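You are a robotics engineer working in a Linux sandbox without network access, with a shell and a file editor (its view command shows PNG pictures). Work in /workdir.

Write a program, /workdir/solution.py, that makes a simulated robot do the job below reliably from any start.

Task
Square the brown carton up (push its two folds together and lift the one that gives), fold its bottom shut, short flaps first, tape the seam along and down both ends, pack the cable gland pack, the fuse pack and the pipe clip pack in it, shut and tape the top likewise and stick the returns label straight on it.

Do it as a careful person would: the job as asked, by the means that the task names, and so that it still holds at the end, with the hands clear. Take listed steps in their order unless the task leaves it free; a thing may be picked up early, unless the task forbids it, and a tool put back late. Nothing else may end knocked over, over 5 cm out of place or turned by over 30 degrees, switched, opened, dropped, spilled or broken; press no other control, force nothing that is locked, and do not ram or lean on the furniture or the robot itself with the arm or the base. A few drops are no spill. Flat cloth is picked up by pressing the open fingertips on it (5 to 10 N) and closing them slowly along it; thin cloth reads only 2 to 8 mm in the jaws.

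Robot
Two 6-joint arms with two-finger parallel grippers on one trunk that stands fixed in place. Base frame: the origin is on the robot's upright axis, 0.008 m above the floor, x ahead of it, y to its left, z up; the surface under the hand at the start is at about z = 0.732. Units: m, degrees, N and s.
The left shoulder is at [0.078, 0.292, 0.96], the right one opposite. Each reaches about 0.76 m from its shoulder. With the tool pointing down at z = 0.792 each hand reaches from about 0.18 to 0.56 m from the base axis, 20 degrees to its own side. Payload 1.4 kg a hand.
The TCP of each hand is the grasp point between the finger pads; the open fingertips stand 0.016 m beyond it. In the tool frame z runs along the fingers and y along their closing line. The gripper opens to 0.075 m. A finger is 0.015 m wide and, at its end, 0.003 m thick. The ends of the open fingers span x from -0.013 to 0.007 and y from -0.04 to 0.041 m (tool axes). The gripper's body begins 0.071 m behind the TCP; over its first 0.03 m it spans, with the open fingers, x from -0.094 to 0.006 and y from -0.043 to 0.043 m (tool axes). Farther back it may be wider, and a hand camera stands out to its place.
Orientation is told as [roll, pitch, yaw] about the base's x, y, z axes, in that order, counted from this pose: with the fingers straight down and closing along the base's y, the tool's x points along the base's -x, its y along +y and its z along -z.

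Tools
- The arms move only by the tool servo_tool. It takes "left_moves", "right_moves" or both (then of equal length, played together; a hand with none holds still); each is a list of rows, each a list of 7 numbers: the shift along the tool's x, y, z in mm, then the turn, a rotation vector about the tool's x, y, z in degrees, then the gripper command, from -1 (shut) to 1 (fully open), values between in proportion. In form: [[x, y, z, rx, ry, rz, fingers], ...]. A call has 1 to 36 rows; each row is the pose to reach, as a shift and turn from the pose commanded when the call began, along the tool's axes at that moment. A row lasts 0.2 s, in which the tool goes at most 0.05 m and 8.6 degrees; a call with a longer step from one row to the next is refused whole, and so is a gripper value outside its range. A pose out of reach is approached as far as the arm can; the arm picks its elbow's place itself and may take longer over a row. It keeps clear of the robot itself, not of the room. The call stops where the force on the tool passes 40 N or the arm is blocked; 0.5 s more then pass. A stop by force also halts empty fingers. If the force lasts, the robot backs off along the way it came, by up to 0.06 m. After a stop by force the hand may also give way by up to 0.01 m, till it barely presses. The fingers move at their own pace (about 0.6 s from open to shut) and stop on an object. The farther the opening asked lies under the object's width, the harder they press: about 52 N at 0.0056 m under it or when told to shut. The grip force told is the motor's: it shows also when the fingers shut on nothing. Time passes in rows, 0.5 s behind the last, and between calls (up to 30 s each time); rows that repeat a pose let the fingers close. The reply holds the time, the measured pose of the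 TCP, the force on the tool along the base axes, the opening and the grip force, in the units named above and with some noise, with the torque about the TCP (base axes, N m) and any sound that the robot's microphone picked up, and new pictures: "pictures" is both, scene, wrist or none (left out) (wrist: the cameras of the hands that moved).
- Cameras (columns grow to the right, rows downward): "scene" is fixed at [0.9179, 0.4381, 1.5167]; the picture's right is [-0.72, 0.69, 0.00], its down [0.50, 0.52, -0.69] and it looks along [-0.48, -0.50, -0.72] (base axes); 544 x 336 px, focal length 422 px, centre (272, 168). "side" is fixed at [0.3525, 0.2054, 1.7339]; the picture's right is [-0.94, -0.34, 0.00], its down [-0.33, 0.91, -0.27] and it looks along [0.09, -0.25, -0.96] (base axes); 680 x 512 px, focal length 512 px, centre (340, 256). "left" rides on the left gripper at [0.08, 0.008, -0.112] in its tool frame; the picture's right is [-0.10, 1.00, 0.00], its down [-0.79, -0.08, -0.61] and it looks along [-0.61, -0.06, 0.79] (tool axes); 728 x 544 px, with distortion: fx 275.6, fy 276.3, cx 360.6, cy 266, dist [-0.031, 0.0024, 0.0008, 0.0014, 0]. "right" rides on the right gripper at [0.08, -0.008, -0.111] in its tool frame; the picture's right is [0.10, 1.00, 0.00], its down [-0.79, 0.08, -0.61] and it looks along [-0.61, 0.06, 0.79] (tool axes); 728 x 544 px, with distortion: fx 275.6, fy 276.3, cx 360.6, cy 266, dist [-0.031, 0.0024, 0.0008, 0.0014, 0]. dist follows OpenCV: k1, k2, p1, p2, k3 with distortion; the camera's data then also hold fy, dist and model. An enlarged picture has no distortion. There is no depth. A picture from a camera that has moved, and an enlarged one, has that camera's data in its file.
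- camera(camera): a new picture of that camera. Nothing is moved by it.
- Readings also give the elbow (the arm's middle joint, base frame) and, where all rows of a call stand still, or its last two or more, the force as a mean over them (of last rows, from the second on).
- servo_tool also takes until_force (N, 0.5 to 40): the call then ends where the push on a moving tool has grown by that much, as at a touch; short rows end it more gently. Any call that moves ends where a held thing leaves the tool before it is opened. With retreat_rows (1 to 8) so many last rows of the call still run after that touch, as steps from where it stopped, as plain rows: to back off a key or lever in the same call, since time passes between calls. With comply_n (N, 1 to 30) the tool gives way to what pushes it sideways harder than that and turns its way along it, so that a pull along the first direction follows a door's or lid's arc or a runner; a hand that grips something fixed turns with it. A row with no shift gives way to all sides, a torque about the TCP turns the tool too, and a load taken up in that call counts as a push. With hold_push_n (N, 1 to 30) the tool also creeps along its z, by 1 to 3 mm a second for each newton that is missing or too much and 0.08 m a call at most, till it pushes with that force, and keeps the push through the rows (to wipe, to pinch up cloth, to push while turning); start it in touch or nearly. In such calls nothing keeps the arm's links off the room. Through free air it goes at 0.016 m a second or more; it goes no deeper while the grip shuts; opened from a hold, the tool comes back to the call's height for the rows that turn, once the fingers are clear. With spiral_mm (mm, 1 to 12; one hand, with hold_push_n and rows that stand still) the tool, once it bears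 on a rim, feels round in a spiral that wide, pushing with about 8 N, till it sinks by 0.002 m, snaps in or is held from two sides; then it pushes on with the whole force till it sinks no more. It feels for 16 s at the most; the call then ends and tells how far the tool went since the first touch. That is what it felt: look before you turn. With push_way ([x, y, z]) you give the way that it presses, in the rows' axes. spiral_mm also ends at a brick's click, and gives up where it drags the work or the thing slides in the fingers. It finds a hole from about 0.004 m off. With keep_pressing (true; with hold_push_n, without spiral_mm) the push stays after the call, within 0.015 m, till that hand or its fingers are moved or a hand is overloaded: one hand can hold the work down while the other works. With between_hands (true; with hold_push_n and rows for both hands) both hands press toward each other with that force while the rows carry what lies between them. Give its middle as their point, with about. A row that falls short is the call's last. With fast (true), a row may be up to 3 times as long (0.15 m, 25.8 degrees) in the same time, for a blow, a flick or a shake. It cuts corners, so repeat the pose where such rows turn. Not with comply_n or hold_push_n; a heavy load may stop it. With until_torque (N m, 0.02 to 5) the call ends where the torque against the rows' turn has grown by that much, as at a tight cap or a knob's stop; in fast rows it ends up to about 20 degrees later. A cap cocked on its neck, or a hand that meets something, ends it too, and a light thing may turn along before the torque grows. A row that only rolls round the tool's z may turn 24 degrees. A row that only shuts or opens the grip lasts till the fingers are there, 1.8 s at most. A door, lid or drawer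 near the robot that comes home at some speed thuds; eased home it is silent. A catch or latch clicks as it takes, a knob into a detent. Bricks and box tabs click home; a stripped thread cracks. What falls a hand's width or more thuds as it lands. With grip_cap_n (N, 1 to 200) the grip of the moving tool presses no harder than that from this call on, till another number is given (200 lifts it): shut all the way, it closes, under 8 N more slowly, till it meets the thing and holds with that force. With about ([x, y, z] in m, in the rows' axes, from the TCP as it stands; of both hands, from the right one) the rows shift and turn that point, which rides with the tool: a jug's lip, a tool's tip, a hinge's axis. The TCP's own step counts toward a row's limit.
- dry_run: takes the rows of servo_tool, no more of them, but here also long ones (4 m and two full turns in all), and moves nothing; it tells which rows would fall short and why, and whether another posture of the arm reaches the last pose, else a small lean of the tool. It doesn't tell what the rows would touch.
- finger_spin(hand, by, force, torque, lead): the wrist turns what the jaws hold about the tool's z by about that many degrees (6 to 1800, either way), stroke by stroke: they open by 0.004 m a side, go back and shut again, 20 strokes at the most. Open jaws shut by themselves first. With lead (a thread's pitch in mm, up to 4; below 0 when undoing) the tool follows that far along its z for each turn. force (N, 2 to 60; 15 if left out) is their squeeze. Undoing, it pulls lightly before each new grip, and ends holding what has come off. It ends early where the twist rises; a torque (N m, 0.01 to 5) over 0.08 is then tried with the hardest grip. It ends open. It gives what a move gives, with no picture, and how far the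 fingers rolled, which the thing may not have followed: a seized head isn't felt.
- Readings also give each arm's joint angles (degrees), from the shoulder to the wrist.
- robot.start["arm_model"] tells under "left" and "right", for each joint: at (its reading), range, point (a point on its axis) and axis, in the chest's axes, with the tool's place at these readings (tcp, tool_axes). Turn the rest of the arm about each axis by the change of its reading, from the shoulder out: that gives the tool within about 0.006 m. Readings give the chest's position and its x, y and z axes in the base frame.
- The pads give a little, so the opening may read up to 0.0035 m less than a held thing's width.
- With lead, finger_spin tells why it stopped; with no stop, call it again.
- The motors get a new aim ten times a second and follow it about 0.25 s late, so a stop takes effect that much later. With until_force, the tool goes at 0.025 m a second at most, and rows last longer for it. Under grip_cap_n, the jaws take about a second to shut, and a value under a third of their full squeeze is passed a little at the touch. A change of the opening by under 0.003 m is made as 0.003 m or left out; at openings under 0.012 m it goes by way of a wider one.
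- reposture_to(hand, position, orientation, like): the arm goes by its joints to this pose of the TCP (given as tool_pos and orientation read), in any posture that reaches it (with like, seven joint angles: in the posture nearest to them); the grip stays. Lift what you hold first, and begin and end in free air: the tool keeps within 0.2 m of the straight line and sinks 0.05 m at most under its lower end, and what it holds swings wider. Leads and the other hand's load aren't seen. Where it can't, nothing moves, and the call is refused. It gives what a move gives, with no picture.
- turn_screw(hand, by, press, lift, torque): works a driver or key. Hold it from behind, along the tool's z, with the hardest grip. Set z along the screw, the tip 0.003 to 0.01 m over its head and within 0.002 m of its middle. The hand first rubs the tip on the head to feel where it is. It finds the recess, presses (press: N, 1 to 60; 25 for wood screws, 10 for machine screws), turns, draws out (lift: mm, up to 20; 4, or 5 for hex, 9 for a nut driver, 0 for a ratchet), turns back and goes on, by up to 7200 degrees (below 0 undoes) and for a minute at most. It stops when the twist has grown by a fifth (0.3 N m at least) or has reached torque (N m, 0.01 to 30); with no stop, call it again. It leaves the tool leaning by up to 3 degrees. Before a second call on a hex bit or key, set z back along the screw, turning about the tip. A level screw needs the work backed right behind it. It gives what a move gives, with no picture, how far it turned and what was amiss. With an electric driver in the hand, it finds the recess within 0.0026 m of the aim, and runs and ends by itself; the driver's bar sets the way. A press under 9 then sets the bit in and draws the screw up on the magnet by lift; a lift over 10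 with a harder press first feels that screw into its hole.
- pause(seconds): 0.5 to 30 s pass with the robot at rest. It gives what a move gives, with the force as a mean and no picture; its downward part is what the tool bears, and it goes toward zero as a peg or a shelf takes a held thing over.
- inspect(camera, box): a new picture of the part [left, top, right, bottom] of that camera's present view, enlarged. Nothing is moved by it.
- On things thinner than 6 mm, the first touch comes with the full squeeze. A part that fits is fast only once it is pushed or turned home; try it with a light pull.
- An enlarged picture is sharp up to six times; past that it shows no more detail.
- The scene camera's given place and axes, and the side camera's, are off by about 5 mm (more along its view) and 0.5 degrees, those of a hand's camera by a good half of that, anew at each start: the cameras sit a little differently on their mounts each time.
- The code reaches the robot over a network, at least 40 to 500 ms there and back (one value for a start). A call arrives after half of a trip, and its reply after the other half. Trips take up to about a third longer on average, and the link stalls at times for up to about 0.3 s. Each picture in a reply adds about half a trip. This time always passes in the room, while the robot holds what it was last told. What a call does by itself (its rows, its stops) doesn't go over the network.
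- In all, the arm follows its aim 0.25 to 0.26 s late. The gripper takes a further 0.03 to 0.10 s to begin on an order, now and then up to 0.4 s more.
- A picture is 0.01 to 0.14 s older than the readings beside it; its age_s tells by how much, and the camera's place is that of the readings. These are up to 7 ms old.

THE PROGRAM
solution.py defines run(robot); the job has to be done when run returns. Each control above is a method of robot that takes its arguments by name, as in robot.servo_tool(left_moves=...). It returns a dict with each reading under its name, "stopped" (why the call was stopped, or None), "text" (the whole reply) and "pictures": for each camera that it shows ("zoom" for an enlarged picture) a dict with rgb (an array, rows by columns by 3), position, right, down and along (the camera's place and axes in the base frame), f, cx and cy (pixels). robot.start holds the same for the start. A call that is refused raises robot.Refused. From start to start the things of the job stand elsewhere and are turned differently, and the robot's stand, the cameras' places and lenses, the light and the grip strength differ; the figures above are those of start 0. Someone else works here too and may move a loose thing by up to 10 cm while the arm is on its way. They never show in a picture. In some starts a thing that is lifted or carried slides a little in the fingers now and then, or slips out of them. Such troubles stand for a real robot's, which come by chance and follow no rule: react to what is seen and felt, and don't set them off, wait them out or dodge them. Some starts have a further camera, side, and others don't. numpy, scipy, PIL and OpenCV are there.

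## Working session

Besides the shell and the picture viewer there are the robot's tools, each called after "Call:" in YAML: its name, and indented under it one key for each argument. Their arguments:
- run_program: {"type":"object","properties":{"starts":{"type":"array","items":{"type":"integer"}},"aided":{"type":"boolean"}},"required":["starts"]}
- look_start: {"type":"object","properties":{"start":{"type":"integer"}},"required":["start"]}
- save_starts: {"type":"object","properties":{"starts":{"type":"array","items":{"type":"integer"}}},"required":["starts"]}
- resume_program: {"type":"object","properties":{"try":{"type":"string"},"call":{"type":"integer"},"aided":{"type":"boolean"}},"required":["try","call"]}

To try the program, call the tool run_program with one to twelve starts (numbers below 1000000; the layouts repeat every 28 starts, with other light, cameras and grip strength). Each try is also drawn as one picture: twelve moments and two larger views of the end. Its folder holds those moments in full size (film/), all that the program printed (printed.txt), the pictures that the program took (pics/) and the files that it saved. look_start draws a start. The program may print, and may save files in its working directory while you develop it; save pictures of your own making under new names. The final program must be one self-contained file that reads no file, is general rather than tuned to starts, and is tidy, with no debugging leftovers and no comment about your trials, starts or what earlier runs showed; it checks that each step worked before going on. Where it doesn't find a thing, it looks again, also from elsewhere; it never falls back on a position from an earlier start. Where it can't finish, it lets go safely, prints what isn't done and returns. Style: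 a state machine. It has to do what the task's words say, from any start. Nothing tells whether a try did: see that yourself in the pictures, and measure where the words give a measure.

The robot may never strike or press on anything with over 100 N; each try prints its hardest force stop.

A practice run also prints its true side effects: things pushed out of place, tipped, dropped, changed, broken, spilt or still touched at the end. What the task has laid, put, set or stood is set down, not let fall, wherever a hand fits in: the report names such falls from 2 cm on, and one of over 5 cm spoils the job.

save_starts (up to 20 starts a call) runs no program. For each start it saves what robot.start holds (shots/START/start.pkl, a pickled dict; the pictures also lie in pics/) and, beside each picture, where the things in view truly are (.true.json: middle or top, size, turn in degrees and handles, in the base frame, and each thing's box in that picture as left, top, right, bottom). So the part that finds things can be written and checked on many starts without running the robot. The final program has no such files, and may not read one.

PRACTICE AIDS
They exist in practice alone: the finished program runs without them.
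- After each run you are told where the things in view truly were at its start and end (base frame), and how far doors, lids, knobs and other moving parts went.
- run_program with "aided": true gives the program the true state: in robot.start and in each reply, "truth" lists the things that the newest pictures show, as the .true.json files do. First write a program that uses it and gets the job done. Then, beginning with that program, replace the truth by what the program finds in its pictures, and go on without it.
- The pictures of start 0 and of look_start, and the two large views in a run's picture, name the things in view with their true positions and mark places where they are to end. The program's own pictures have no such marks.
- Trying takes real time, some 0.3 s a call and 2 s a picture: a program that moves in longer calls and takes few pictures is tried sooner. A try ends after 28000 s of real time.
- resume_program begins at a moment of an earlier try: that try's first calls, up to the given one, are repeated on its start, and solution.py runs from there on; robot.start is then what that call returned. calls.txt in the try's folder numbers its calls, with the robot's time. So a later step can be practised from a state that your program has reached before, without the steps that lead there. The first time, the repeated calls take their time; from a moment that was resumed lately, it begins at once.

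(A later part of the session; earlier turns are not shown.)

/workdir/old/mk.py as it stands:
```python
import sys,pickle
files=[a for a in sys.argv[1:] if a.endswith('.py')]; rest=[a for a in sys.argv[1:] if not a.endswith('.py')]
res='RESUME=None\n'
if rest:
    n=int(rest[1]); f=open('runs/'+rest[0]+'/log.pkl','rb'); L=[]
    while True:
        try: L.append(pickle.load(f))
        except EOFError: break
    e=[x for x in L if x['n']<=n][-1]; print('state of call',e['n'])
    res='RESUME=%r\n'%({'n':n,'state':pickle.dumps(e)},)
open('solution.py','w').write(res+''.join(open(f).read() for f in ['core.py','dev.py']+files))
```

```bash
cd /workdir; cat x2a.py; cat x2.py; grep -n "PIVOT\|SQUEEZE" *.py | grep -v "^solution\|^x" ; wc -l core.py plan.py see.py room.py step*.py job*.py
```

```text
def plan_lift(arms, carton, there, pivot, high, around):
    """Two fingertips on the end walls are an axle. It turns the carton just off the table, then goes up and comes down,
    forward all the way so that a hanging edge does not dig in. Returns the axle's path and the arms' plans."""
    first, last = (pose(app(T, pivot), rot(Z, heading(T[:, 0]))) for T in (carton.B, there))
    low, (start, crest) = first[2, 3] + 0.003, (last @ pose(-run * (high - last[2, 3]) * Y) for run in P["runs"])
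    path = [first] * 2 + [shifted(T, (z - T[2, 3]) * Z) for T, z in ((first, low), (start, low), (crest, high))] + [last] * 2
    swing = [blend(inv(first) @ carton.B @ pose(pivot), inv(last) @ there @ pose(pivot), t) @ inv(pose(pivot)) for t in np.linspace(0, 1, 5)]
    scenes = [around + [block for B in swing[:1 if k < 4 else 5] for block in carton.at(T @ B).blocks()] for k, T in enumerate(path)]
    options = []
    for arm, contact in zip(arms, (TIP, TIP + 0.008 * X)):
        R, off = gripping(arm.sign * (first + last)[:3, 0], 68)
        want=P.get(arm.name)
        if want:
            x,y,z=((arm.sign*last[:3,0])@R).T; off=((heading((z,x))-want[0])**2+(heading((z,y))-want[1])**2)/100
        poses = at([app(T, -arm.sign * (0.115 + gap) * X) for T, gap in zip(path, (0.025, 0, 0, 0, 0, 0, 0.025))], R, contact)
        free = arm.leeway(arm.pressing(poses[:, 1:-1], arm.sign * SQUEEZE * first[:3, 0])).min(1)
        options.append(Options(arm, poses, scenes, 0, 2 * off + 3 * np.exp(-free.clip(-20) / 3)))
    return path, together(*options)


class _T:
    def lift_by_walls(self, pivot, height, there):
        """Both hands lift the carton between two fingertips, under which it is free to swing, and set it down in a new pose."""
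        body, carton = self.body, self.carton
        try:
            path, plans = plan_lift(body.arms, carton, there, pivot, self.room.z + height, self.room.around())
        except Setback:
            return self.shove(there)

        def lead(k, squeeze, lift=0.0, speed=0.06):
            axle = path[k][:3, 0]
            body.move(*(Way(plan.poses[k], arm.sign * squeeze * axle + lift * Z) for arm, plan in zip(body.arms, plans)), speed=speed)
            errors = np.array([arm.error() for arm in body.arms])
            if (errors[0] - errors[1]) @ axle > 0.024 or np.abs(errors).max() > 0.028:
                ends = [shifted(arm.goal, max(0, error[2]) * Z) for arm, error in zip(body.arms, errors)]
                over = np.clip(self.room.z + 0.2 - path[k][2, 3], 0.015, 0.06)
                for out, up in ((0, 0.005), (0.035, 0.01), (0.035, over)):
                    body.move(*(shifted(T, up * Z - out * arm.sign * axle) for arm, T in zip(body.arms, ends)), speed=0.06)
                    body.clear(*body.arms)
                raise Setback('the carton has slipped from between the hands')

        self.bring({arm: Way(plan.poses[0], gap=0) for arm, plan in zip(body.arms, plans)})
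        if self.moved():
            return
        body.settle(*body.arms)
        for squeeze in (0, 3, SQUEEZE):
            lead(1, squeeze)
        carton.others = [there, path[3] @ inv(path[2]) @ carton.B]
        for k in (2, 3, 4, 5):
            lead(k, SQUEEZE, 0.5, 0.04)
            if k>2: rel(self,4 if k==4 else 1)
        carton.B = there
        for k, squeeze in ((5, 3), (5, 0), (6, 0)):
            lead(k, squeeze)
        for arm in body.arms:
            self.rest(arm, self.obstacles())
        self.locate()


Job.lift_by_walls=_T.lift_by_walls
REL=[]
def rel(self,n):
    for i in range(n):
        self.body.robot.camera(camera='side' if 'side' in self.eyes.fixed else 'scene')
        T=D.truth; c=lambda s:np.array(T['brown carton'+s]['centre']); ok=all('brown carton'+s in D.fresh for s in ('',' back wall',' left wall'))
        m=(c('')+c(' back wall'))/2; x=unit(m-c(' left wall')); y=unit(c('')-c(' back wall')); R=aim(cross(x,y),x=x); l,r=self.body.arms
        def pr(a):
            u,v,w=(a.sign*x)@a.T[:3,:3]; return '%d/%d'%(heading((w,u)),heading((w,v)))
        REL.append((pr(l)+' '+pr(r)+' ')*(n>1 and i==0)+'%s/%s a%.0f%s'%(fmt(((app(l.T,TIP)-m)@R)[1:],1000),fmt(((app(r.T,TIP+.008*X)-m)@R)[1:],1000),heading((-R[2,2],R[2,1])),'' if ok else '?'))
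        if n>1: time.sleep(0.3)
def probe(self):
    global P, SQUEEZE
    up = self.work @ pose(0.127 * Z, rot(Z, 3) @ rot(X, 180))
    def attempt(name, *a):
        REL.clear()
        for _ in range(3):
            n=D.n; was=self.carton.B
            try: self.lift_by_walls(*a); r='ok'
            except Setback as e:
                r='SLIP' if 'slipped' in str(e) else str(e); self.recover()
                below = place(spot_of(there), self.room.z)
                self.carton.B, self.carton.others = there, [B for y in (-0.06, 0.09) for B in self.carton.postures(below @ pose(y * Y))]
                self.look_at(self.left, app(there, -0.11 * X), (0.36, 0.43)); self.locate()
            if r!='ok' or apart(was,self.carton.B)[1]>60: break
        print('TRIAL',name,n,r,' | '.join(REL))
    for trial in TRIALS:
        there = self.work @ pose((0, trial.get('y',0.04), 0.079), rot(Z, trial.get('yaw',-12)) @ rot(X, 90))
        if self.carton.B[2,2]>-0.5:
            P,SQUEEZE=dict(runs=(0,0)),7; attempt('back',(0,0,-0.025),0.185,up@pose(R=rot(Z,trial.get('back',8))))
        if self.carton.B[2,2]<-0.5:
            P={'runs':(1.2,0.5),**trial}; SQUEEZE=P.get('S',7); attempt(str(trial),P.get('pivot',PIVOT),P.get('h',0.187),there)
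Job.probe=probe; STAGES.append(('probe',))
TRIALS=[dict(S=10),dict(yaw=-5,back=15),dict(pivot=(0,0.028,0.007),h=0.18),dict(right=(23,-37)),dict(left=(0,10)),dict(right=(15,25)),dict()]
job1.py:156:        for squeeze in (0, 3, SQUEEZE):
job1.py:160:            lead(k, SQUEEZE, 0.5, 0.04)
job4.py:22:        self.lift_by_walls(PIVOT, 0.187 if angle > 60 else 0.135, there)
step1.py:55:LYING, SQUEEZE = pose((-0.02, 0, 0.079), rot(X, 90)), 7
step1.py:181:        free = arm.leeway(arm.pressing(poses[:, 1:-1], arm.sign * SQUEEZE * first[:3, 0])).min(1)
step4.py:5:PIVOT, FLOOR = (0, 0.04, 0.007), -0.045
   490 core.py
   150 plan.py
   260 see.py
   340 room.py
   250 step1.py
   104 step2.py
    97 step3.py
    46 step4.py
    32 step5.py
   316 job0.py
   183 job1.py
    93 job2.py
   138 job3.py
    82 job4.py
    76 job5.py
   116 job9.py
  2773 total
```

```bash
cd /workdir; cat job1.py; sed -n 1,200p step1.py
```

```text
class Squaring(Looking):
    """From the flat carton to the tube that stands bottom up."""

    def arrange(self):
        """Makes room: puts packs aside and slides the flat carton to where both hands can get at its folds."""
        room, body = self.room, self.body
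        if self.carton and self.glimpse():
            return self.stand
        self.carton, self.work = None, plan_place(room)
        if self.setbacks['square']:
            room.flat.gauge(self.glances(room.flat.T[:3, 3], 0.3))
        if room.flat.corner > FLAT:
            return self.square
        for _ in range(5):
            self.sight(room.flat)
            path, claimed = plan_layout(body.arms, room, self.work)
            for pack in room.packs:
                if pack.block().distance(claimed).min() < 0.01 or not in_reach(self.left, pack, pack_holds(pack), room.around(pack)):
                    self.put_aside(pack, claimed)
            if len(path) == 1:
                return self.square
            choices = [(0, 0.1, 0.01), (-0.04, 0.15, 0.01), (-0.09, 0.16, 0.01)], [(0, -0.1, 0.011)]
            self.slide(body.arms, room.flat, path, [points @ path[3, :3, :3] for points in choices], room.around())
        raise Setback('the flat carton does not slide into place')

    def square(self):
        """Pushes the folds together, lifts the right one, and folds the carton well past square, since it springs back.
        With each attempt the right finger meets its fold at another height."""
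        body, room = self.body, self.room
        slants = rate_squaring(body.arms, room.flat.T[None], room.around(*room.packs))[1][0]
        gap = (0.011, 0.007, 0.014)[self.setbacks['square'] % 3]

        def ways(stage, force, down=(0, 0), raised=0.0):
            A, B = (room.flat.T @ T for T in at_folds(*stage, slants=slants, gap=gap))
            push = force * unit(app(B, TIP) - app(A, TIP))
            return (Way(A, push * [1, 1, 0] - down[0] * Z, 0),
                    Way(shifted(B, raised * Z), -push - down[1] * Z, np.interp(stage[0], [20, 45], [gap, 0.025])))

        def squeeze(*steps, speed=0.06):
            for step in steps:
                body.move(*ways(*step), speed=speed)
                if max(np.linalg.norm(arm.error()) for arm in body.arms) > 0.065:
                    raise Setback('a finger has slipped off its fold')
            return np.linalg.norm(app(self.left.T, TIP) - app(self.right.T, TIP))

        def let_go():
            body.move(*(backed(arm.goal, 0.05) for arm in body.arms), speed=0.1)

        def prise():
            span = squeeze((beside, 0, (4, 3)), ((FLAT,), 8, (4, 3)), ((FLAT,), 12, (5, 4)), speed=0.05)
            squeeze(((FLAT,), 14, (5, -1), 0.02), ((FLAT,), 21, (6, -1), 0.03), speed=0.04)
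            if squeeze(*OPENING[:3]) > span - 0.011:
                squeeze(((18,), 13, (4, 0)), ((FLAT,), 10), (beside, 0))
                let_go()
                raise Setback('the carton has not opened')
            return OPENING[3:]

        corner = room.flat.corner
        beside = corner, 0, 0.035, 0.009 if corner == FLAT else 0.015
        self.bring({arm: Way(shifted(way.T, 0.04 * Z), gap=way.gap) for arm, way in zip(body.arms, ways(beside, 0))})
        if not self.sight(room.flat):
            return self.arrange
        squeeze((beside, 0), speed=0.05)
        squeeze(*prise() if corner == FLAT else [((corner,), 5, (4, 0))] + [step for step in OPENING if step[0][0] > corner])
        squeeze(*((overfolded(angle), 5, (-0.5, -0.5)) for angle in (90, 110, 125, 140)), speed=0.08)
        body.wait(8)
        squeeze(((120, 22, 0.08), 3), ((97, 0, 0.09), 1.5), ((88, 0, 0.09), 0.5), ((80, 0, 0.09, 0.012), 0))
        let_go()
        self.carton = Carton(room.flat.T @ LYING)
        if not self.glimpse() or self.right.clearance(self.right.q, self.carton.blocks()) < 0.015:
            self.pull_free(ways((90, 0, 0.09), 0)[1].T)
        if abs(self.carton.corner - 90) < 15:
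            self.done.add('square the carton')
        return self.stand

    def pull_free(self, T):
        """The carton comes along with the right hand if a fingertip is caught in the slot between two flaps. That hand
        then returns to its pose at the fold, and the left one holds the carton down and askew, which widens the slot."""
        body, (left, right) = self.body, self.body.arms
        self.carton = Carton(self.room.flat.T @ LYING)
        body.go(right, T, speed=0.06)
        R, off = gripping(-Z, 70, True)
        poses = at(app(self.carton.B, [(0.02, 0.079 + up, 0) for up in (0.04, 0)]), R)
        above, on = Options(left, poses, [self.obstacles()] * 2, 0, off).best(right.balls(right.q)[None]).poses
        body.travel(left, above, self.obstacles(), 0)
        body.go(left, [on, Way(on, -8 * Z)], speed=0.05)
        askew = self.carton.B[:3, :2] @ [cos(110), sin(110) - 1] * WIDTH
        body.move(Way(shifted(on, askew), -8 * Z), [shifted(T, askew), backed(shifted(T, askew), 0.08), backed(T, 0.07)], speed=0.04)
        body.go(left, [Way(on, -4 * Z), on, above], speed=0.06)
        body.clear(left, right)
        self.locate()

    def stand(self):
        """Takes the lying carton by its upper flap and stands it on its other end."""
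        if self.carton.others:
            self.locate()
        if self.carton.B[2, 2] > 0.5:
            return self.take_pack if self.carton.upper_end() == 'top' else self.turn_gun
        self.lift_by_flap(0.02 * Y, 0.102, on_its_side(self.room, self.work) if self.carton.lower == SHUT else self.room.flat.T @ LYING)
        return self.stand

    def lift_by_flap(self, *otherwise):
        """Stands the carton at the work place. Where the hand cannot get at the flap, it is lifted by its walls instead."""
        body, arm, carton = self.body, self.left, self.carton
        path = stand_path(carton, self.work)
        try:
            poses, balls, _ = plan_stand(arm, path, carton.corner, self.room.around())
        except Setback:
            return self.lift_by_walls(*otherwise)
        self.stand_by(self.right, [Balls(balls.reshape(-1, 4))] + [block for B in path for block in carton.at(B).blocks()])
        body.travel(arm, poses[0], self.obstacles(), 0.05)
        if self.moved():
            return
        body.go(arm, [poses[1], Way(shifted(poses[1], 0.005 * Z), gap=0.018)], speed=0.1)
        if body.grip(arm, 0, 40) < 0.001:
            raise Setback('the flap was missed')
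        arm.carry(1.0, app(inv(poses[2]), path[1, :3, 3]))
        standing = shifted(self.work, -carton.ends()[0] * Z)
        carton.others = [standing, carton.B]
        body.go(arm, list(poses[2:-2]), speed=0.12)
        body.settle(arm)
        body.go(arm, poses[-2], speed=0.04)
        carton.B = standing
        arm.carry()
        body.go(arm, [poses[-2], Way(poses[-2], gap=0.012)], rest=3)
        body.grip(arm, 0.05)
        body.go(arm, poses[-1], speed=0.1)
        self.locate()

    def lift_by_walls(self, pivot, height, there):
        """Both hands lift the carton between two fingertips, under which it is free to swing, and set it down in a new pose."""
        body, carton = self.body, self.carton
        try:
            path, plans = plan_lift(body.arms, carton, there, pivot, self.room.z + height, self.room.around())
        except Setback:
            return self.shove(there)

        def lead(k, squeeze, lift=0.0, speed=0.06):
            axle = path[k][:3, 0]
            body.move(*(Way(plan.poses[k], arm.sign * squeeze * axle + lift * Z) for arm, plan in zip(body.arms, plans)), speed=speed)
            errors = np.array([arm.error() for arm in body.arms])
            if (errors[0] - errors[1]) @ axle > 0.024 or np.abs(errors).max() > 0.028:
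                ends = [shifted(arm.goal, max(0, error[2]) * Z) for arm, error in zip(body.arms, errors)]
                over = np.clip(self.room.z + 0.2 - path[k][2, 3], 0.015, 0.06)
                for out, up in ((0, 0.005), (0.035, 0.01), (0.035, over)):
                    body.move(*(shifted(T, up * Z - out * arm.sign * axle) for arm, T in zip(body.arms, ends)), speed=0.06)
                    body.clear(*body.arms)
                raise Setback('the carton has slipped from between the hands')

        self.bring({arm: Way(plan.poses[0], gap=0) for arm, plan in zip(body.arms, plans)})
        if self.moved():
            return
        body.settle(*body.arms)
        for squeeze in (0, 3, SQUEEZE):
            lead(1, squeeze)
        carton.others = [there, path[3] @ inv(path[2]) @ carton.B]
        for k in (2, 3, 4, 5):
            lead(k, SQUEEZE, 0.5, 0.04)
        carton.B = there
        for k, squeeze in ((5, 3), (5, 0), (6, 0)):
            lead(k, squeeze)
        for arm in body.arms:
            self.rest(arm, self.obstacles())
        self.locate()

    def shove(self, there):
        plan, arm = plan_shove(self.body.arms, self.carton, there, self.room.around())
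        self.prod(arm, plan, self.moved)
        self.locate()

    def centre(self, loose=()):
        """Finds the standing carton, and brings it back to the work place if it has strayed."""
        for _ in range(3):
            B = self.locate(loose)
            off, turn = np.linalg.norm((B - self.work)[:2, 3] - [0.01, 0]), heading(B[:, 0]) - heading(self.work[:, 0])
            if off < 0.04 and -6 < turn < 10 and overreach(B) < max(0.015, overreach(self.work) + 0.012):
                break
            lift = self.lift_by_flap if self.carton.lower == OPENED and max(self.carton.upper) < 30 else self.lift_by_walls
            height = -self.carton.ends()[0]
            lift(0.02 * Z, height + 0.023, self.work @ pose(height * Z, rot(Z, 3)))
        return self.carton.B


# ---------------------------------------------------------------- taking things up and putting them down

Holds = namedtuple('Holds', 'taken held cost')


def backed(poses, by=0.06):
    return poses @ pose(-by * Z)


def way_out(arm, by=0.06):
    """A pose back along the fingers, or more upward where the arm's limits are in the way."""
    poses = np.array([shifted(arm.goal, by * unit(up * Z - arm.goal[:3, 2])) for up in (0, 0.5, 1, 2, 4)])
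    return poses[np.minimum(arm.leeway(poses), 2).argmax()]


def pack_holds(pack, tilts=range(-60, 61, 10), along=0.0, rolls=(-20, -10, 0, 10, 20)):
    """Ways to take a pack across its width. Taken with the jaws askew, it rights itself between them."""
    ways = [(yaw, tilt, roll) for yaw in (0, 180) for tilt in tilts for roll in rolls]
    tip = max(0.006, pack.size[2] - 0.024) * Z
    held = np.array([at(tip + along * cos(yaw) * X, rot(Z, yaw) @ rot(Y, tilt) @ DOWN)[0] for yaw, tilt, _ in ways])
    taken = np.array([shifted(turned(T, tip, X, roll), max(0, 0.04 * sin(abs(roll)) + 0.003 - tip[2]) * Z)
                      for T, (_, _, roll) in zip(held, ways)])
    return Holds(taken, held, np.array([(tilt / 50) ** 2 + (roll / 400 / pack.size[2]) ** 2 for _, tilt, roll in ways]))


def plan_carry(arm, thing, holds, spots, around, cost=0.0):
    """How to take a thing and where of the spots to put it: the tool in its frame, taking and holding, and the spot."""
    gap = thing.load.gap
    taking = rate_holds(arm, thing.T @ holds.taken, around, gap, holds.cost)
    good = np.flatnonzero(taking < taking.min() + 2.5)
    putting = rate_holds(arm, (spots[:, None] @ holds.held[good]).reshape(-1, 4, 4), around, gap,
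                         np.add.outer(cost + np.zeros(len(spots)), taking[good]).ravel())
    spot, k = divmod(putting.argmin(), len(good))
    return holds.taken[good[k]], holds.held[good[k]], spots[spot]


def plan_aside(arm, packer, room, pack, work, claimed, around):
    """A plan for an arm to put a pack clear of the claimed space, where it is easy to take for packing."""
    spots = places(np.arange(0.2, 0.74, 0.02), np.arange(-0.06, 0.66 if arm is packer else 0.1, 0.02), range(-75, 76, 15), room.z)
    outline = grid((-0.05, -0.04), (0.05, 0.04), 0.02, 0.01).reshape(-1, 3)
    free = np.minimum(spacing(spots, outline, around[1:] + claimed), room.inset(spots[:, :3, 3]) - 0.05)
    good = free > 0.008
    holds, later = pack_holds(pack, (-40, -50, -60), rolls=[0]), room.around(pack) + [Block(work, (0.23, 0.16, 0.36))] * (arm is packer)
    cost = rate_holds(packer, (spots[good][:, None] @ holds.held[:3]).reshape(-1, 4, 4), later, OPEN,
                      np.add.outer(2 * np.exp(-free[good] / 0.02), [0, 0.4, 2]).ravel()).reshape(-1, 3).min(1)
    best = np.argsort(cost)[:min(120, np.isfinite(cost).sum())]
    spots = np.concatenate([spots[good][best] @ pose(R=rot(Z, turn)) for turn in (0, 180)])
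    return plan_carry(arm, pack, pack_holds(pack), spots, around, np.tile(cost[best], 2))


# ---------------------------------------------------------------- squaring the carton and standing it up

LYING, SQUEEZE = pose((-0.02, 0, 0.079), rot(X, 90)), 7
# Steps of opening the carton: the angle at its corners, the push between its folds, and the push of each hand downward.
OPENING = [((18,), 20, (5, 0)), ((26,), 16, (4, 0)), ((34,), 13, (4, 0)), ((45,), 9, (4, 0)), ((57,), 6, (4, 0)), ((70,), 5, (3, 0))]


def at_folds(corner, roll=0.0, foot=0.035, off=0.0, slants=(0, 0), gap=0.011):
    """The two tools at the folds of the opening carton, in the frame of the flat one. The carton is opened by
    `corner` and rolled about its lowest hinge, which lies at `foot`. While it is flat the trailing fingers stand
    on the table, which puts the leading ones at the height of the folds."""
    hinge = np.array([foot, 0, BOARD])
    folds = hinge + LENGTH * (sin(roll) * Z - cos(roll) * X), hinge + WIDTH * (cos(corner - roll) * X + sin(corner - roll) * Z)
    across, notched = unit(folds[1] - folds[0]), ramp(corner, 20, 70)
    left = rot(Z, slants[0] / 3) @ rot(X, slants[0]) @ rot(Y, -np.interp(corner, [30, 70, 140], [20, 35, 48]))
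    right = rot(X, slants[1]) @ rot(Y, np.interp(corner, [0, 70, 140], [25, 50, 58]))
    return (at(folds[0] - (0.003 + off) * across, left @ aim(-Z, x=-Y), TIP + [0.005, -0.003, 0])[0],
            at(folds[1] + (0.002 - 0.006 * notched + off) * across, right @ aim(-Z, x=-Y), TIP + [0.005, (0.003 + gap / 2) * (1 - notched), 0])[0])


def overfolded(corner):
    """The roll that keeps the folds level while the carton is folded past square, and where its foot is then."""
    return corner, 0.6 * max(0, corner - 70), np.interp(corner, [70, 140], [0.035, 0.06])


def stand_path(carton, work):
    """The carton on its way to stand at the work place, with its seam level. Hanging by its flap it droops, so
    it is turned a little past upright."""
    B, path = carton.B, []
    turn = wrap(heading(work[:, 0]) - heading(B[:, 0]))
    roll = heading((B[:3, :3].T @ rot(Z, -turn) @ work[:3, 1])[1:])
    for t, past, lift in ((0, 0, 0), (0.25, 0, 0.015), (0.5, 0, 0.025), (0.8, 0, 0.025), (1, 6, 0.02), (1, 3.5, 0)):
        R = rot(Z, turn * t) @ B[:3, :3] @ rot(X, roll * t - past)
        foot = min(R[2] @ (0, y, z) for y in (-0.079, 0.079) for z in carton.ends())
        path.append(pose((*blend(B, work, t)[:2, 3], work[2, 3] + lift - foot), R))


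def plan_stand(arm, path, corner, around):
    """The tool holds the upper long flap along the path. It comes at it a little from above."""
    ways, choices = [], np.array([(slant, dip) for slant in range(-60, 1, 10) for dip in (12, 20)])
    for slant, dip in choices:
        poses = path @ flap_frame(pose(), 1, 0, corner) @ pose((0, 0.075 * cos(corner), 0.057), rot(X, slant) @ aim(-Z, x=Y))
        poses[0] = turned(poses[0], poses[0, :3, 3], path[0, :3, 0], -dip)
        ways.append([shifted(poses[0], 0.05 * path[0, :3, 2]), *poses, backed(poses[-1], 0.07)])
    return Options(arm, ways, [around] * len(ways[0]), 0.05, (choices[:, 0] / 50) ** 2 + (choices[:, 1] - 12) / 6).best()


def overreach(spots):
    """How much farther places are from the left shoulder than suits its hand."""
    return np.linalg.norm(spots[..., :2, 3] - [0.078, 0.292], axis=-1) - 0.585


def plan_place(room):
    """Where the carton is best stood to be worked on: clear of the table's edge, and within the left hand's reach."""
    spots = places(np.arange(0.38, 0.55, 0.005), np.arange(-0.2, -0.02, 0.005), (-42, -44, -46), room.z)
    off = (spots[:, :2, 3] - [0.435, -0.09]) / [0.03, 0.04]
    cost = dot(off, off) + ((heading(spots[:, :, 0].T) - np.interp(spots[:, 0, 3], [0.45, 0.51], [-46, -42])) / 2) ** 2
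    outline = rim(0.228, 0.158, 0.03)
    for thing, wanted in ((room.leaflet, 0.06), (room.label, 0.08)):
        cost += np.exp((wanted - spacing(spots, outline, [thing.block()])) / 0.02)
    cost += np.exp((0.135 - room.inset(spots[:, :3, 3])) / 0.015)
    return spots[(cost + np.exp(overreach(spots) / 0.005)).argmin()]


def rate_squaring(arms, spots, around):
    """For each place of the flat carton, the cost of squaring it there and the slants of the two tools."""
    slants = np.arange(0, 31, 10)
    stages = np.array([[at_folds(*stage, slants=(slant, slant)) for stage in
                        ((FLAT, 0, 0.035, 0.012), (70,), overfolded(135), (85, 0, 0.09, 0.03))] for slant in slants])
    costs = np.array([Options(arm, (spots[:, None, None] @ stages[:, :, k]).reshape(-1, 4, 4, 4), [around[1:]] * 4, 0.015,
                              np.tile((slants / 22) ** 2, len(spots)), 5000, False).rating.reshape(len(spots), -1)
                      for k, arm in enumerate(arms)])
    return costs.min(2).sum(0), slants[costs.argmin(2)].T


def plan_layout(arms, room, work):
    """The path along which the flat carton is slid to where it can be squared and stood up (one pose if it lies
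    there), and the points of the table that all this claims."""
    F, around = room.flat.T, room.around(*room.packs)
    things = [thing.block() for thing in (room.leaflet, room.label, room.gun)]
    outline, overhang = rim(0.374, 0.253, 0.01), [Block(room.label.T, (0.076, 0.114, 1))]
    claim = np.vstack([outline, rim(0.5, 0.08, 0.01)])
    spots = places(work[0, 3] + np.arange(-0.08, 0.07, 0.02), np.arange(-0.24, 0.05, 0.02), range(-110, -59, 10), room.z)
    free = np.minimum(spacing(spots, outline, things), spacing(spots, outline, overhang))
    spots = np.array([F, *spots[(free > 0.02) & (room.inset(spots[:, :3, 3]) > 0.12)]])
    cost = rate_squaring(arms, spots, around)[0] + [2 * (T != F).any() + np.dot(apart(T, F), [5, 0.02]) for T in spots]
    cost += 1.5 * sum(spacing(spots, claim, [pack.block()]) < 0.015 for pack in room.packs)
    least, best = min(0.012, spacing(F, outline, things) - 0.002), (np.inf,)
    for k in np.argsort(cost):
        if cost[k] >= best[0]:
            break
        stand = stand_path(Carton(spots[k] @ LYING), work)
        slides = [np.array([shifted(blend(F, spots[k], t), -swerve * np.sqrt(4 * t * (1 - t)) * room.edge[:3, 0])
                            for t in np.linspace(0, 1, 7 if k else 1)]) for swerve in (0, 0.03, 0.06)]
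        slides = [path for path in slides if spacing(path, outline, things).min() > least]
        with suppress(Setback):
            total = (cost[k] + plan_stand(arms[0], stand, 90, around).cost
                     + np.exp((0.012 - spacing(stand, cuboid((0.25, 0.158, 0.253)), around[1:])) / 0.008).sum())
            if slides and total < best[0]:
                points = [app(T, outline) for T in slides[0]] + [app(spots[k], claim), app(work, grid((-0.2, -0.12), (0.2, 0.12), 0.04, 0.01))]
                best = total, slides[0], np.vstack([p.reshape(-1, 3) for p in points])
    if len(best) == 1:
        raise Setback('there is no room to square the carton')
    return best[1:]


def plan_slide(arms, path, choices, obstacles):
    """Each arm has a choice of points to press on, the best one first."""
    R, off = gripping(-Z, 71, True)
    options = [Options(arm, np.concatenate([at([app(T, point) for T in path] + [app(path[0], point + 0.03 * Z)], R) for point in points]),
                       [obstacles] * (len(path) + 1), 0, np.add.outer(range(len(points)), 2 * off).ravel())
               for arm, points in zip(arms, choices)]
    return [plan._replace(poses=plan.poses[:-1]) for plan in (together(*options) if len(arms) == 2 else [options[0].best()])]


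def plan_lift(arms, carton, there, pivot, high, around):
    """Two fingertips on the end walls are an axle. It turns the carton just off the table, then goes up and comes down,
    forward all the way so that a hanging edge does not dig in. Returns the axle's path and the arms' plans."""
    first, last = (pose(app(T, pivot), rot(Z, heading(T[:, 0]))) for T in (carton.B, there))
    low, (start, crest) = first[2, 3] + 0.003, (last @ pose(-run * (high - last[2, 3]) * Y) for run in (1.2, 0.5))
    path = [first] * 2 + [shifted(T, (z - T[2, 3]) * Z) for T, z in ((first, low), (start, low), (crest, high))] + [last] * 2
    swing = [blend(inv(first) @ carton.B @ pose(pivot), inv(last) @ there @ pose(pivot), t) @ inv(pose(pivot)) for t in np.linspace(0, 1, 5)]
    scenes = [around + [block for B in swing[:1 if k < 4 else 5] for block in carton.at(T @ B).blocks()] for k, T in enumerate(path)]
    options = []
    for arm, contact in zip(arms, (TIP, TIP + 0.008 * X)):
        R, off = gripping(arm.sign * (first + last)[:3, 0], 68)
        poses = at([app(T, -arm.sign * (0.115 + gap) * X) for T, gap in zip(path, (0.025, 0, 0, 0, 0, 0, 0.025))], R, contact)
        free = arm.leeway(arm.pressing(poses[:, 1:-1], arm.sign * SQUEEZE * first[:3, 0])).min(1)
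        options.append(Options(arm, poses, scenes, 0, 2 * off + 3 * np.exp(-free.clip(-20) / 3)))
    return path, together(*options)


def plan_shove(arms, carton, there, around):
    """One fingertip pushes low on a wall, so that the carton slides and turns toward a pose. Returns the plan and the arm."""
    B, found = carton.B, []
    up, half = B[2, :3].round(), np.array([0.114, 0.079, 0.05])
    wanted = np.r_[(there - B)[:2, 3], 0.3 * np.radians(wrap(heading(there[:, 0]) - heading(B[:, 0])))]
    for out, along, arm in product([out for out in (X, -X, Y, -Y) if not out @ up], (-0.8, 0, 0.8), arms):
        lever, push = B[:3, :3] @ (half * (out + along * cross(up, out))), -B[:3, :3] @ out
        spin = cross(lever, push)[2] / (0.1 ** 2 + lever @ lever)
        motion = np.r_[(push - spin * cross(Z, lever))[:2], 0.3 * spin]
        length = min(0.05, wanted @ motion / (motion @ motion))
        if length > 0.005:
            R, off = gripping(push, 61)
            poses = at([B[:3, 3] + lever - 0.04 * Z + d * push for d in (-0.025, length)], R)
            with suppress(Setback):
                cost = 2 * off + 200 * np.linalg.norm(wanted - length * motion)
```

```bash
cd /workdir; cat job4.py | sed -n 1,40p; cat step4.py | sed -n 1,30p; echo "A=dict(S=9,pivot=(0,0.03,0.007),h=0.18); TRIALS=[A,dict(S=10),dict(pivot=(0,0.028,0.007),h=0.18),A,dict(S=10),dict(pivot=(0,0.028,0.007),h=0.18),A]" > x2.py; python3 mk.py 165_start448 'turn#1' as=probe x2a.py x2.py
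```

```text
class Packing(Taping):
    """Turning the carton over and filling it."""

    def turn_over(self):
        """From here on the carton's frame points to its top."""
        self.carton = Carton(self.carton.B @ pose(R=rot(X, 180)), 180 - self.carton.corner, OPENED, SHUT)
        return self.turn

    def turn(self):
        """Lifted off its middle, the carton swings round by a quarter turn. If it has slipped, it may have rolled onto any side."""
        there = on_its_side(self.room, self.work)
        if self.carton.others:
            below = place(spot_of(there), self.room.z)
            self.carton.B, self.carton.others = there, [B for y in (-0.06, 0.09) for B in self.carton.postures(below @ pose(y * Y))]
            self.look_at(self.left, app(there, -0.11 * X), (0.36, 0.43))
            self.locate()
        distance, angle = apart(self.carton.B, there)
        if self.carton.B[2, 2] > 0.5 or distance < 0.035 and angle < 12:
            return self.stand
        self.lift_by_walls(PIVOT, 0.187 if angle > 60 else 0.135, there)
        return self.turn

    def take_pack(self):
        arm, room = self.left, self.room
        pack = next((pack for pack in room.packs if 'pack the ' + pack.name not in self.done), None)
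        if pack is None:
            return self.fold_short_flaps
        self.centre()
        try:
            plan_packing(arm, room, pack, self.carton)
        except Setback:
            self.put_aside(pack, app(self.carton.B, rim(0.3, 0.24, FLOOR)))
        self.fetch(arm, pack, lambda: plan_packing(arm, room, pack, self.carton))
        return self.stow_pack

    def stow_pack(self):
        body, arm, B = self.body, self.left, self.carton.B
        pack = next(pack for pack in self.room.packs if pack.held is not None)


# ---------------------------------------------------------------- turning the carton over and packing it

PIVOT, FLOOR = (0, 0.04, 0.007), -0.045
Berth = namedtuple('Berth', 'across lean height')
BERTHS = {'cable gland pack': Berth(0.039, 20, 0), 'pipe clip pack': Berth(-0.034, -10, 0), 'fuse pack': Berth(0.004, 0, 0.039)}


def on_its_side(room, work):
    """Where the carton lies when it is half turned over: as far in from the table's edge as room and reach allow."""
    spots = work @ [pose((0, y, 0.079), rot(Z, -12) @ rot(X, 90)) for y in np.arange(0.03, 0.085, 0.01)]
    free = spacing(spots, cuboid((0.228, 0.158, 0.108)), [room.leaflet.block(), room.label.block()])
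    cost = np.exp((0.21 - room.inset(spots[:, :3, 3])) / 0.04) + np.exp((0.08 - free) / 0.015) + np.exp((spots[:, 0, 3] - 0.54) / 0.01)
    return spots[cost.argmin()]


def packing_holds(pack):
    return pack_holds(pack, (-50, -40, -30), pack.size[0] / 2 - 0.022)


def way_in(B, pack, held):
    """Poses of the tool from above the open carton down to a pack's berth. The hand only just fits in: it goes
    down midway between the end walls, and leans to lay the pack to one side."""
    across, lean, height = BERTHS[pack.name]
    facing, tilt = rot(Z, heading(-held[:, 0])), np.degrees(np.arccos(-held[2, 2]))
    corners = cuboid(pack.size, pack.middle)
    outline = np.vstack([corners, app(held, [(-0.096, 0, -0.05), (0.099, 0, -0.134)])])

    def tool(least_tilt, up):
resume 165_start448 336
```

Call:
resume_program:
  try: "165_start448"
  call: 336
  aided: true

```text
start 448: the program ran to its end; ended at 905 s after 367 calls; force stops 0; side effects: none; picture: runs/170_start448/film.png
truly, at the start (base frame, m): brown carton middle [0.435, -0.124, 0.744], turned -12.0 degrees; cable gland pack middle [0.339, 0.168, 0.762], turned -89.0 degrees; brown carton inside top [0.426, -0.168, 0.821], turned -12.0 degrees; fuse pack middle [0.453, 0.214, 0.752], turned -22.0 degrees; pipe clip pack middle [0.441, 0.32, 0.761], turned 171.0 degrees; returns label middle [0.566, 0.17, 0.817], turned -117.0 degrees; brown carton left wall middle [0.401, -0.117, 0.751], turned to 2.0 degrees (shut 90.0, open 0.0); brown carton left top flap middle [0.418, -0.034, 0.751], turned to 0.0 degrees (shut 90.0, open 0.0); brown carton left bottom flap middle [0.383, -0.2, 0.751], turned to 0.0 degrees (shut 90.0, open 0.0); brown carton front top flap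 middle [0.453, -0.037, 0.744], turned to 0.0 degrees (shut 90.0, open 0.0); brown carton front bottom flap middle [0.417, -0.211, 0.744], turned to 0.0 degrees (shut 90.0, open 0.0); brown carton back wall middle [0.582, -0.154, 0.753], turned to 178.0 degrees (shut 90.0, open 0.0); brown carton back top flap middle [0.6, -0.067, 0.753], turned to 0.0 degrees (shut 90.0, open 0.0); brown carton back bottom flap middle [0.564, -0.241, 0.753], turned to 0.0 degrees (shut 90.0, open 0.0); brown carton right top flap middle [0.633, -0.078, 0.747], turned to -0.0 degrees (shut 90.0, open 0.0); label feeder middle [0.589, 0.158, 0.78], turned -117.0 degrees
truly, at the end (base frame, m): brown carton middle [0.463, -0.074, 0.898], turned -55.0 degrees; cable gland pack middle [0.339, 0.168, 0.762], turned -89.0 degrees; brown carton inside top [0.499, -0.049, 0.821], turned -55.0 degrees; fuse pack middle [0.453, 0.214, 0.752], turned -22.0 degrees; pipe clip pack middle [0.441, 0.32, 0.761], turned 171.0 degrees; returns label middle [0.566, 0.17, 0.817], turned -117.0 degrees; brown carton front top flap middle [0.39, -0.126, 0.897], turned to 1.3 degrees (shut 90.0, open 0.0); brown carton right top flap middle [0.459, -0.217, 0.821], turned to 0.0 degrees (shut 90.0, open 0.0); blue tape gun middle [0.341, -0.508, 0.771], turned 40.0 degrees; brown carton right wall middle [0.529, -0.168, 0.821], turned to 87.9 degrees (shut 90.0, open 0.0); brown carton left top flap middle [0.33, -0.034, 0.821], turned to 0.3 degrees (shut 90.0, open 0.0); brown carton back top flap middle [0.393, -0.13, 0.745], turned to 1.1 degrees (shut 90.0, open 0.0); brown carton left wall middle [0.4, 0.015, 0.821], turned to 87.9 degrees (shut 90.0, open 0.0); brown carton front bottom flap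 middle [0.504, -0.045, 0.859], turned to 89.9 degrees (shut 90.0, open 0.0); brown carton right bottom flap middle [0.545, -0.11, 0.82], turned to 89.7 degrees (shut 90.0, open 0.0); brown carton left bottom flap middle [0.46, 0.011, 0.822], turned to 89.7 degrees (shut 90.0, open 0.0)
truly, parts that move: brown carton left wall turns from 90 (shut) to 0 (open) degrees: 2 at the start, 2 to 135 on the way, 87.9 at the end; brown carton left top flap turns from 90 (shut) to 0 (open) degrees: 0 at the start, 0 to 0.4 on the way, 0.3 at the end; brown carton left bottom flap turns from 90 (shut) to 0 (open) degrees: 0 at the start, 0 to 121.6 on the way, 89.7 at the end; brown carton front top flap turns from 90 (shut) to 0 (open) degrees: 0 at the start, -7.8 to 1.9 on the way, 1.3 at the end; brown carton front bottom flap turns from 90 (shut) to 0 (open) degrees: 0 at the start, 0 to 90.3 on the way, 89.9 at the end; brown carton back wall turns from 90 (shut) to 0 (open) degrees: 178 at the start, 45 to 178 on the way, 92.1 at the end; brown carton back top flap turns from 90 (shut) to 0 (open) degrees: 0 at the start, -0.1 to 9.8 on the way, 1.1 at the end; brown carton back bottom flap turns from 90 (shut) to 0 (open) degrees: 0 at the start, -7.7 to 90.3 on the way, 89.9 at the end
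```

```bash
cd /workdir; grep -n "turn" runs/165_start448/log.txt | head; python3 mk.py 165_start448 'turn#0' as=probe x2a.py x2.py
```

```text
78:= 117 turn_gun 242s wall 90  @436,-95,869 y-46 t90
248:= 316 turn_over 545s wall 88 bbf=90 fbf=90 lbf=90 @441,-92,869 y-41 t90
249:= 316 turn 545s wall 88 bbf=90 fbf=90 lbf=90 @441,-92,869 y-41 t90
266:!SETBACK 333 the carton has slipped from between the hands ['turn:2521', 'lift_by_walls:2245', 'lead:2235']
267:turn: the carton has slipped from between the hands
273:= 336 turn 569s wall 88 bbf=90 fbf=90 rbf=90 @385,-129,898 y-60 t180
303:= 364 turn 606s wall 88 fbf=90 lbf=90 rbf=90 @474,-69,898 y-60 t180
566:= 668 return_gun 1081s wall 88 ftf=90 ltf=90 @446,-98,795 y-43 t90
resume 165_start448 316
```

Call:
resume_program:
  try: "165_start448"
  call: 316
  aided: true

```text
start 448: the program ran to its end; ended at 940 s after 382 calls; force stops 0; side effects: none; picture: runs/171_start448/film.png
truly, at the start (base frame, m): brown carton middle [0.435, -0.124, 0.744], turned -12.0 degrees; cable gland pack middle [0.339, 0.168, 0.762], turned -89.0 degrees; brown carton inside top [0.426, -0.168, 0.821], turned -12.0 degrees; fuse pack middle [0.453, 0.214, 0.752], turned -22.0 degrees; pipe clip pack middle [0.441, 0.32, 0.761], turned 171.0 degrees; returns label middle [0.566, 0.17, 0.817], turned -117.0 degrees; brown carton left wall middle [0.401, -0.117, 0.751], turned to 2.0 degrees (shut 90.0, open 0.0); brown carton left top flap middle [0.418, -0.034, 0.751], turned to 0.0 degrees (shut 90.0, open 0.0); brown carton left bottom flap middle [0.383, -0.2, 0.751], turned to 0.0 degrees (shut 90.0, open 0.0); brown carton front top flap middle [0.453, -0.037, 0.744], turned to 0.0 degrees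 (shut 90.0, open 0.0); brown carton front bottom flap middle [0.417, -0.211, 0.744], turned to 0.0 degrees (shut 90.0, open 0.0); brown carton back wall middle [0.582, -0.154, 0.753], turned to 178.0 degrees (shut 90.0, open 0.0); brown carton back top flap middle [0.6, -0.067, 0.753], turned to 0.0 degrees (shut 90.0, open 0.0); brown carton back bottom flap middle [0.564, -0.241, 0.753], turned to 0.0 degrees (shut 90.0, open 0.0); brown carton right top flap middle [0.633, -0.078, 0.747], turned to -0.0 degrees (shut 90.0, open 0.0); label feeder middle [0.589, 0.158, 0.78], turned -117.0 degrees
truly, at the end (base frame, m): brown carton middle [0.35, -0.296, 0.795], turned -83.0 degrees; cable gland pack middle [0.339, 0.168, 0.762], turned -89.0 degrees; brown carton inside top [0.274, -0.306, 0.75], turned -83.0 degrees; fuse pack middle [0.453, 0.214, 0.752], turned -22.0 degrees; pipe clip pack middle [0.441, 0.32, 0.761], turned 171.0 degrees; returns label middle [0.566, 0.17, 0.817], turned -117.0 degrees; brown carton front top flap middle [0.35, -0.296, 0.884], turned to 1.0 degrees (shut 90.0, open 0.0); brown carton back top flap middle [0.199, -0.321, 0.883], turned to 0.7 degrees (shut 90.0, open 0.0); brown carton left top flap middle [0.26, -0.199, 0.88], turned to 1.2 degrees (shut 90.0, open 0.0); brown carton right top flap middle [0.289, -0.42, 0.88], turned to -0.8 degrees (shut 90.0, open 0.0); brown carton back wall middle [0.199, -0.321, 0.795], turned to 92.1 degrees (shut 90.0, open 0.0); brown carton left wall middle [0.26, -0.198, 0.795], turned to 87.9 degrees (shut 90.0, open 0.0); brown carton right wall middle [0.289, -0.42, 0.795], turned to 87.9 degrees (shut 90.0, open 0.0); brown carton front bottom flap middle [0.313, -0.301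, 0.744], turned to 90.1 degrees (shut 90.0, open 0.0); brown carton left bottom flap middle [0.266, -0.235, 0.748], turned to 89.8 degrees (shut 90.0, open 0.0); brown carton right bottom flap middle [0.283, -0.382, 0.748], turned to 89.8 degrees (shut 90.0, open 0.0)
truly, parts that move: brown carton left wall turns from 90 (shut) to 0 (open) degrees: 2 at the start, 2 to 135 on the way, 87.9 at the end; brown carton left top flap turns from 90 (shut) to 0 (open) degrees: 0 at the start, 0 to 7 on the way, 1.2 at the end; brown carton left bottom flap turns from 90 (shut) to 0 (open) degrees: 0 at the start, 0 to 121.6 on the way, 89.8 at the end; brown carton front top flap turns from 90 (shut) to 0 (open) degrees: 0 at the start, -7.8 to 1.9 on the way, 1 at the end; brown carton front bottom flap turns from 90 (shut) to 0 (open) degrees: 0 at the start, 0 to 90.3 on the way, 90.1 at the end; brown carton back wall turns from 90 (shut) to 0 (open) degrees: 178 at the start, 45 to 178 on the way, 92.1 at the end; brown carton back top flap turns from 90 (shut) to 0 (open) degrees: 0 at the start, -0.1 to 9.8 on the way, 0.7 at the end; brown carton back bottom flap turns from 90 (shut) to 0 (open) degrees: 0 at the start, -7.7 to 90.3 on the way, 90.1 at the end
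```

```bash
cd /workdir; grep TRIAL runs/171_start448/log.txt | cut -c1-330
```

```text
TRIAL back 390 SLIP -66,32/-46,24 a180
TRIAL back 415 the carton is not as it should be -9,10/-1,22 a-90 | 0/-32 24/43 -28,20/-3,23 a-127 | -28,22/-2,22 a-127 | -29,21/-1,22 a-127 | -29,21/-2,22 a-128 | -30,26/-3,23 a-142
TRIAL {'S': 10} 464 ok -49,-1/-44,-8 a-179 | 0/34 23/52 -64,-11/-43,-8 a-69 | -64,-11/-43,-8 a-69 | -64,-11/-43,-8 a-69 | -64,-11/-43,-8 a-69 | -51,-9/-42,-8 a-90
```

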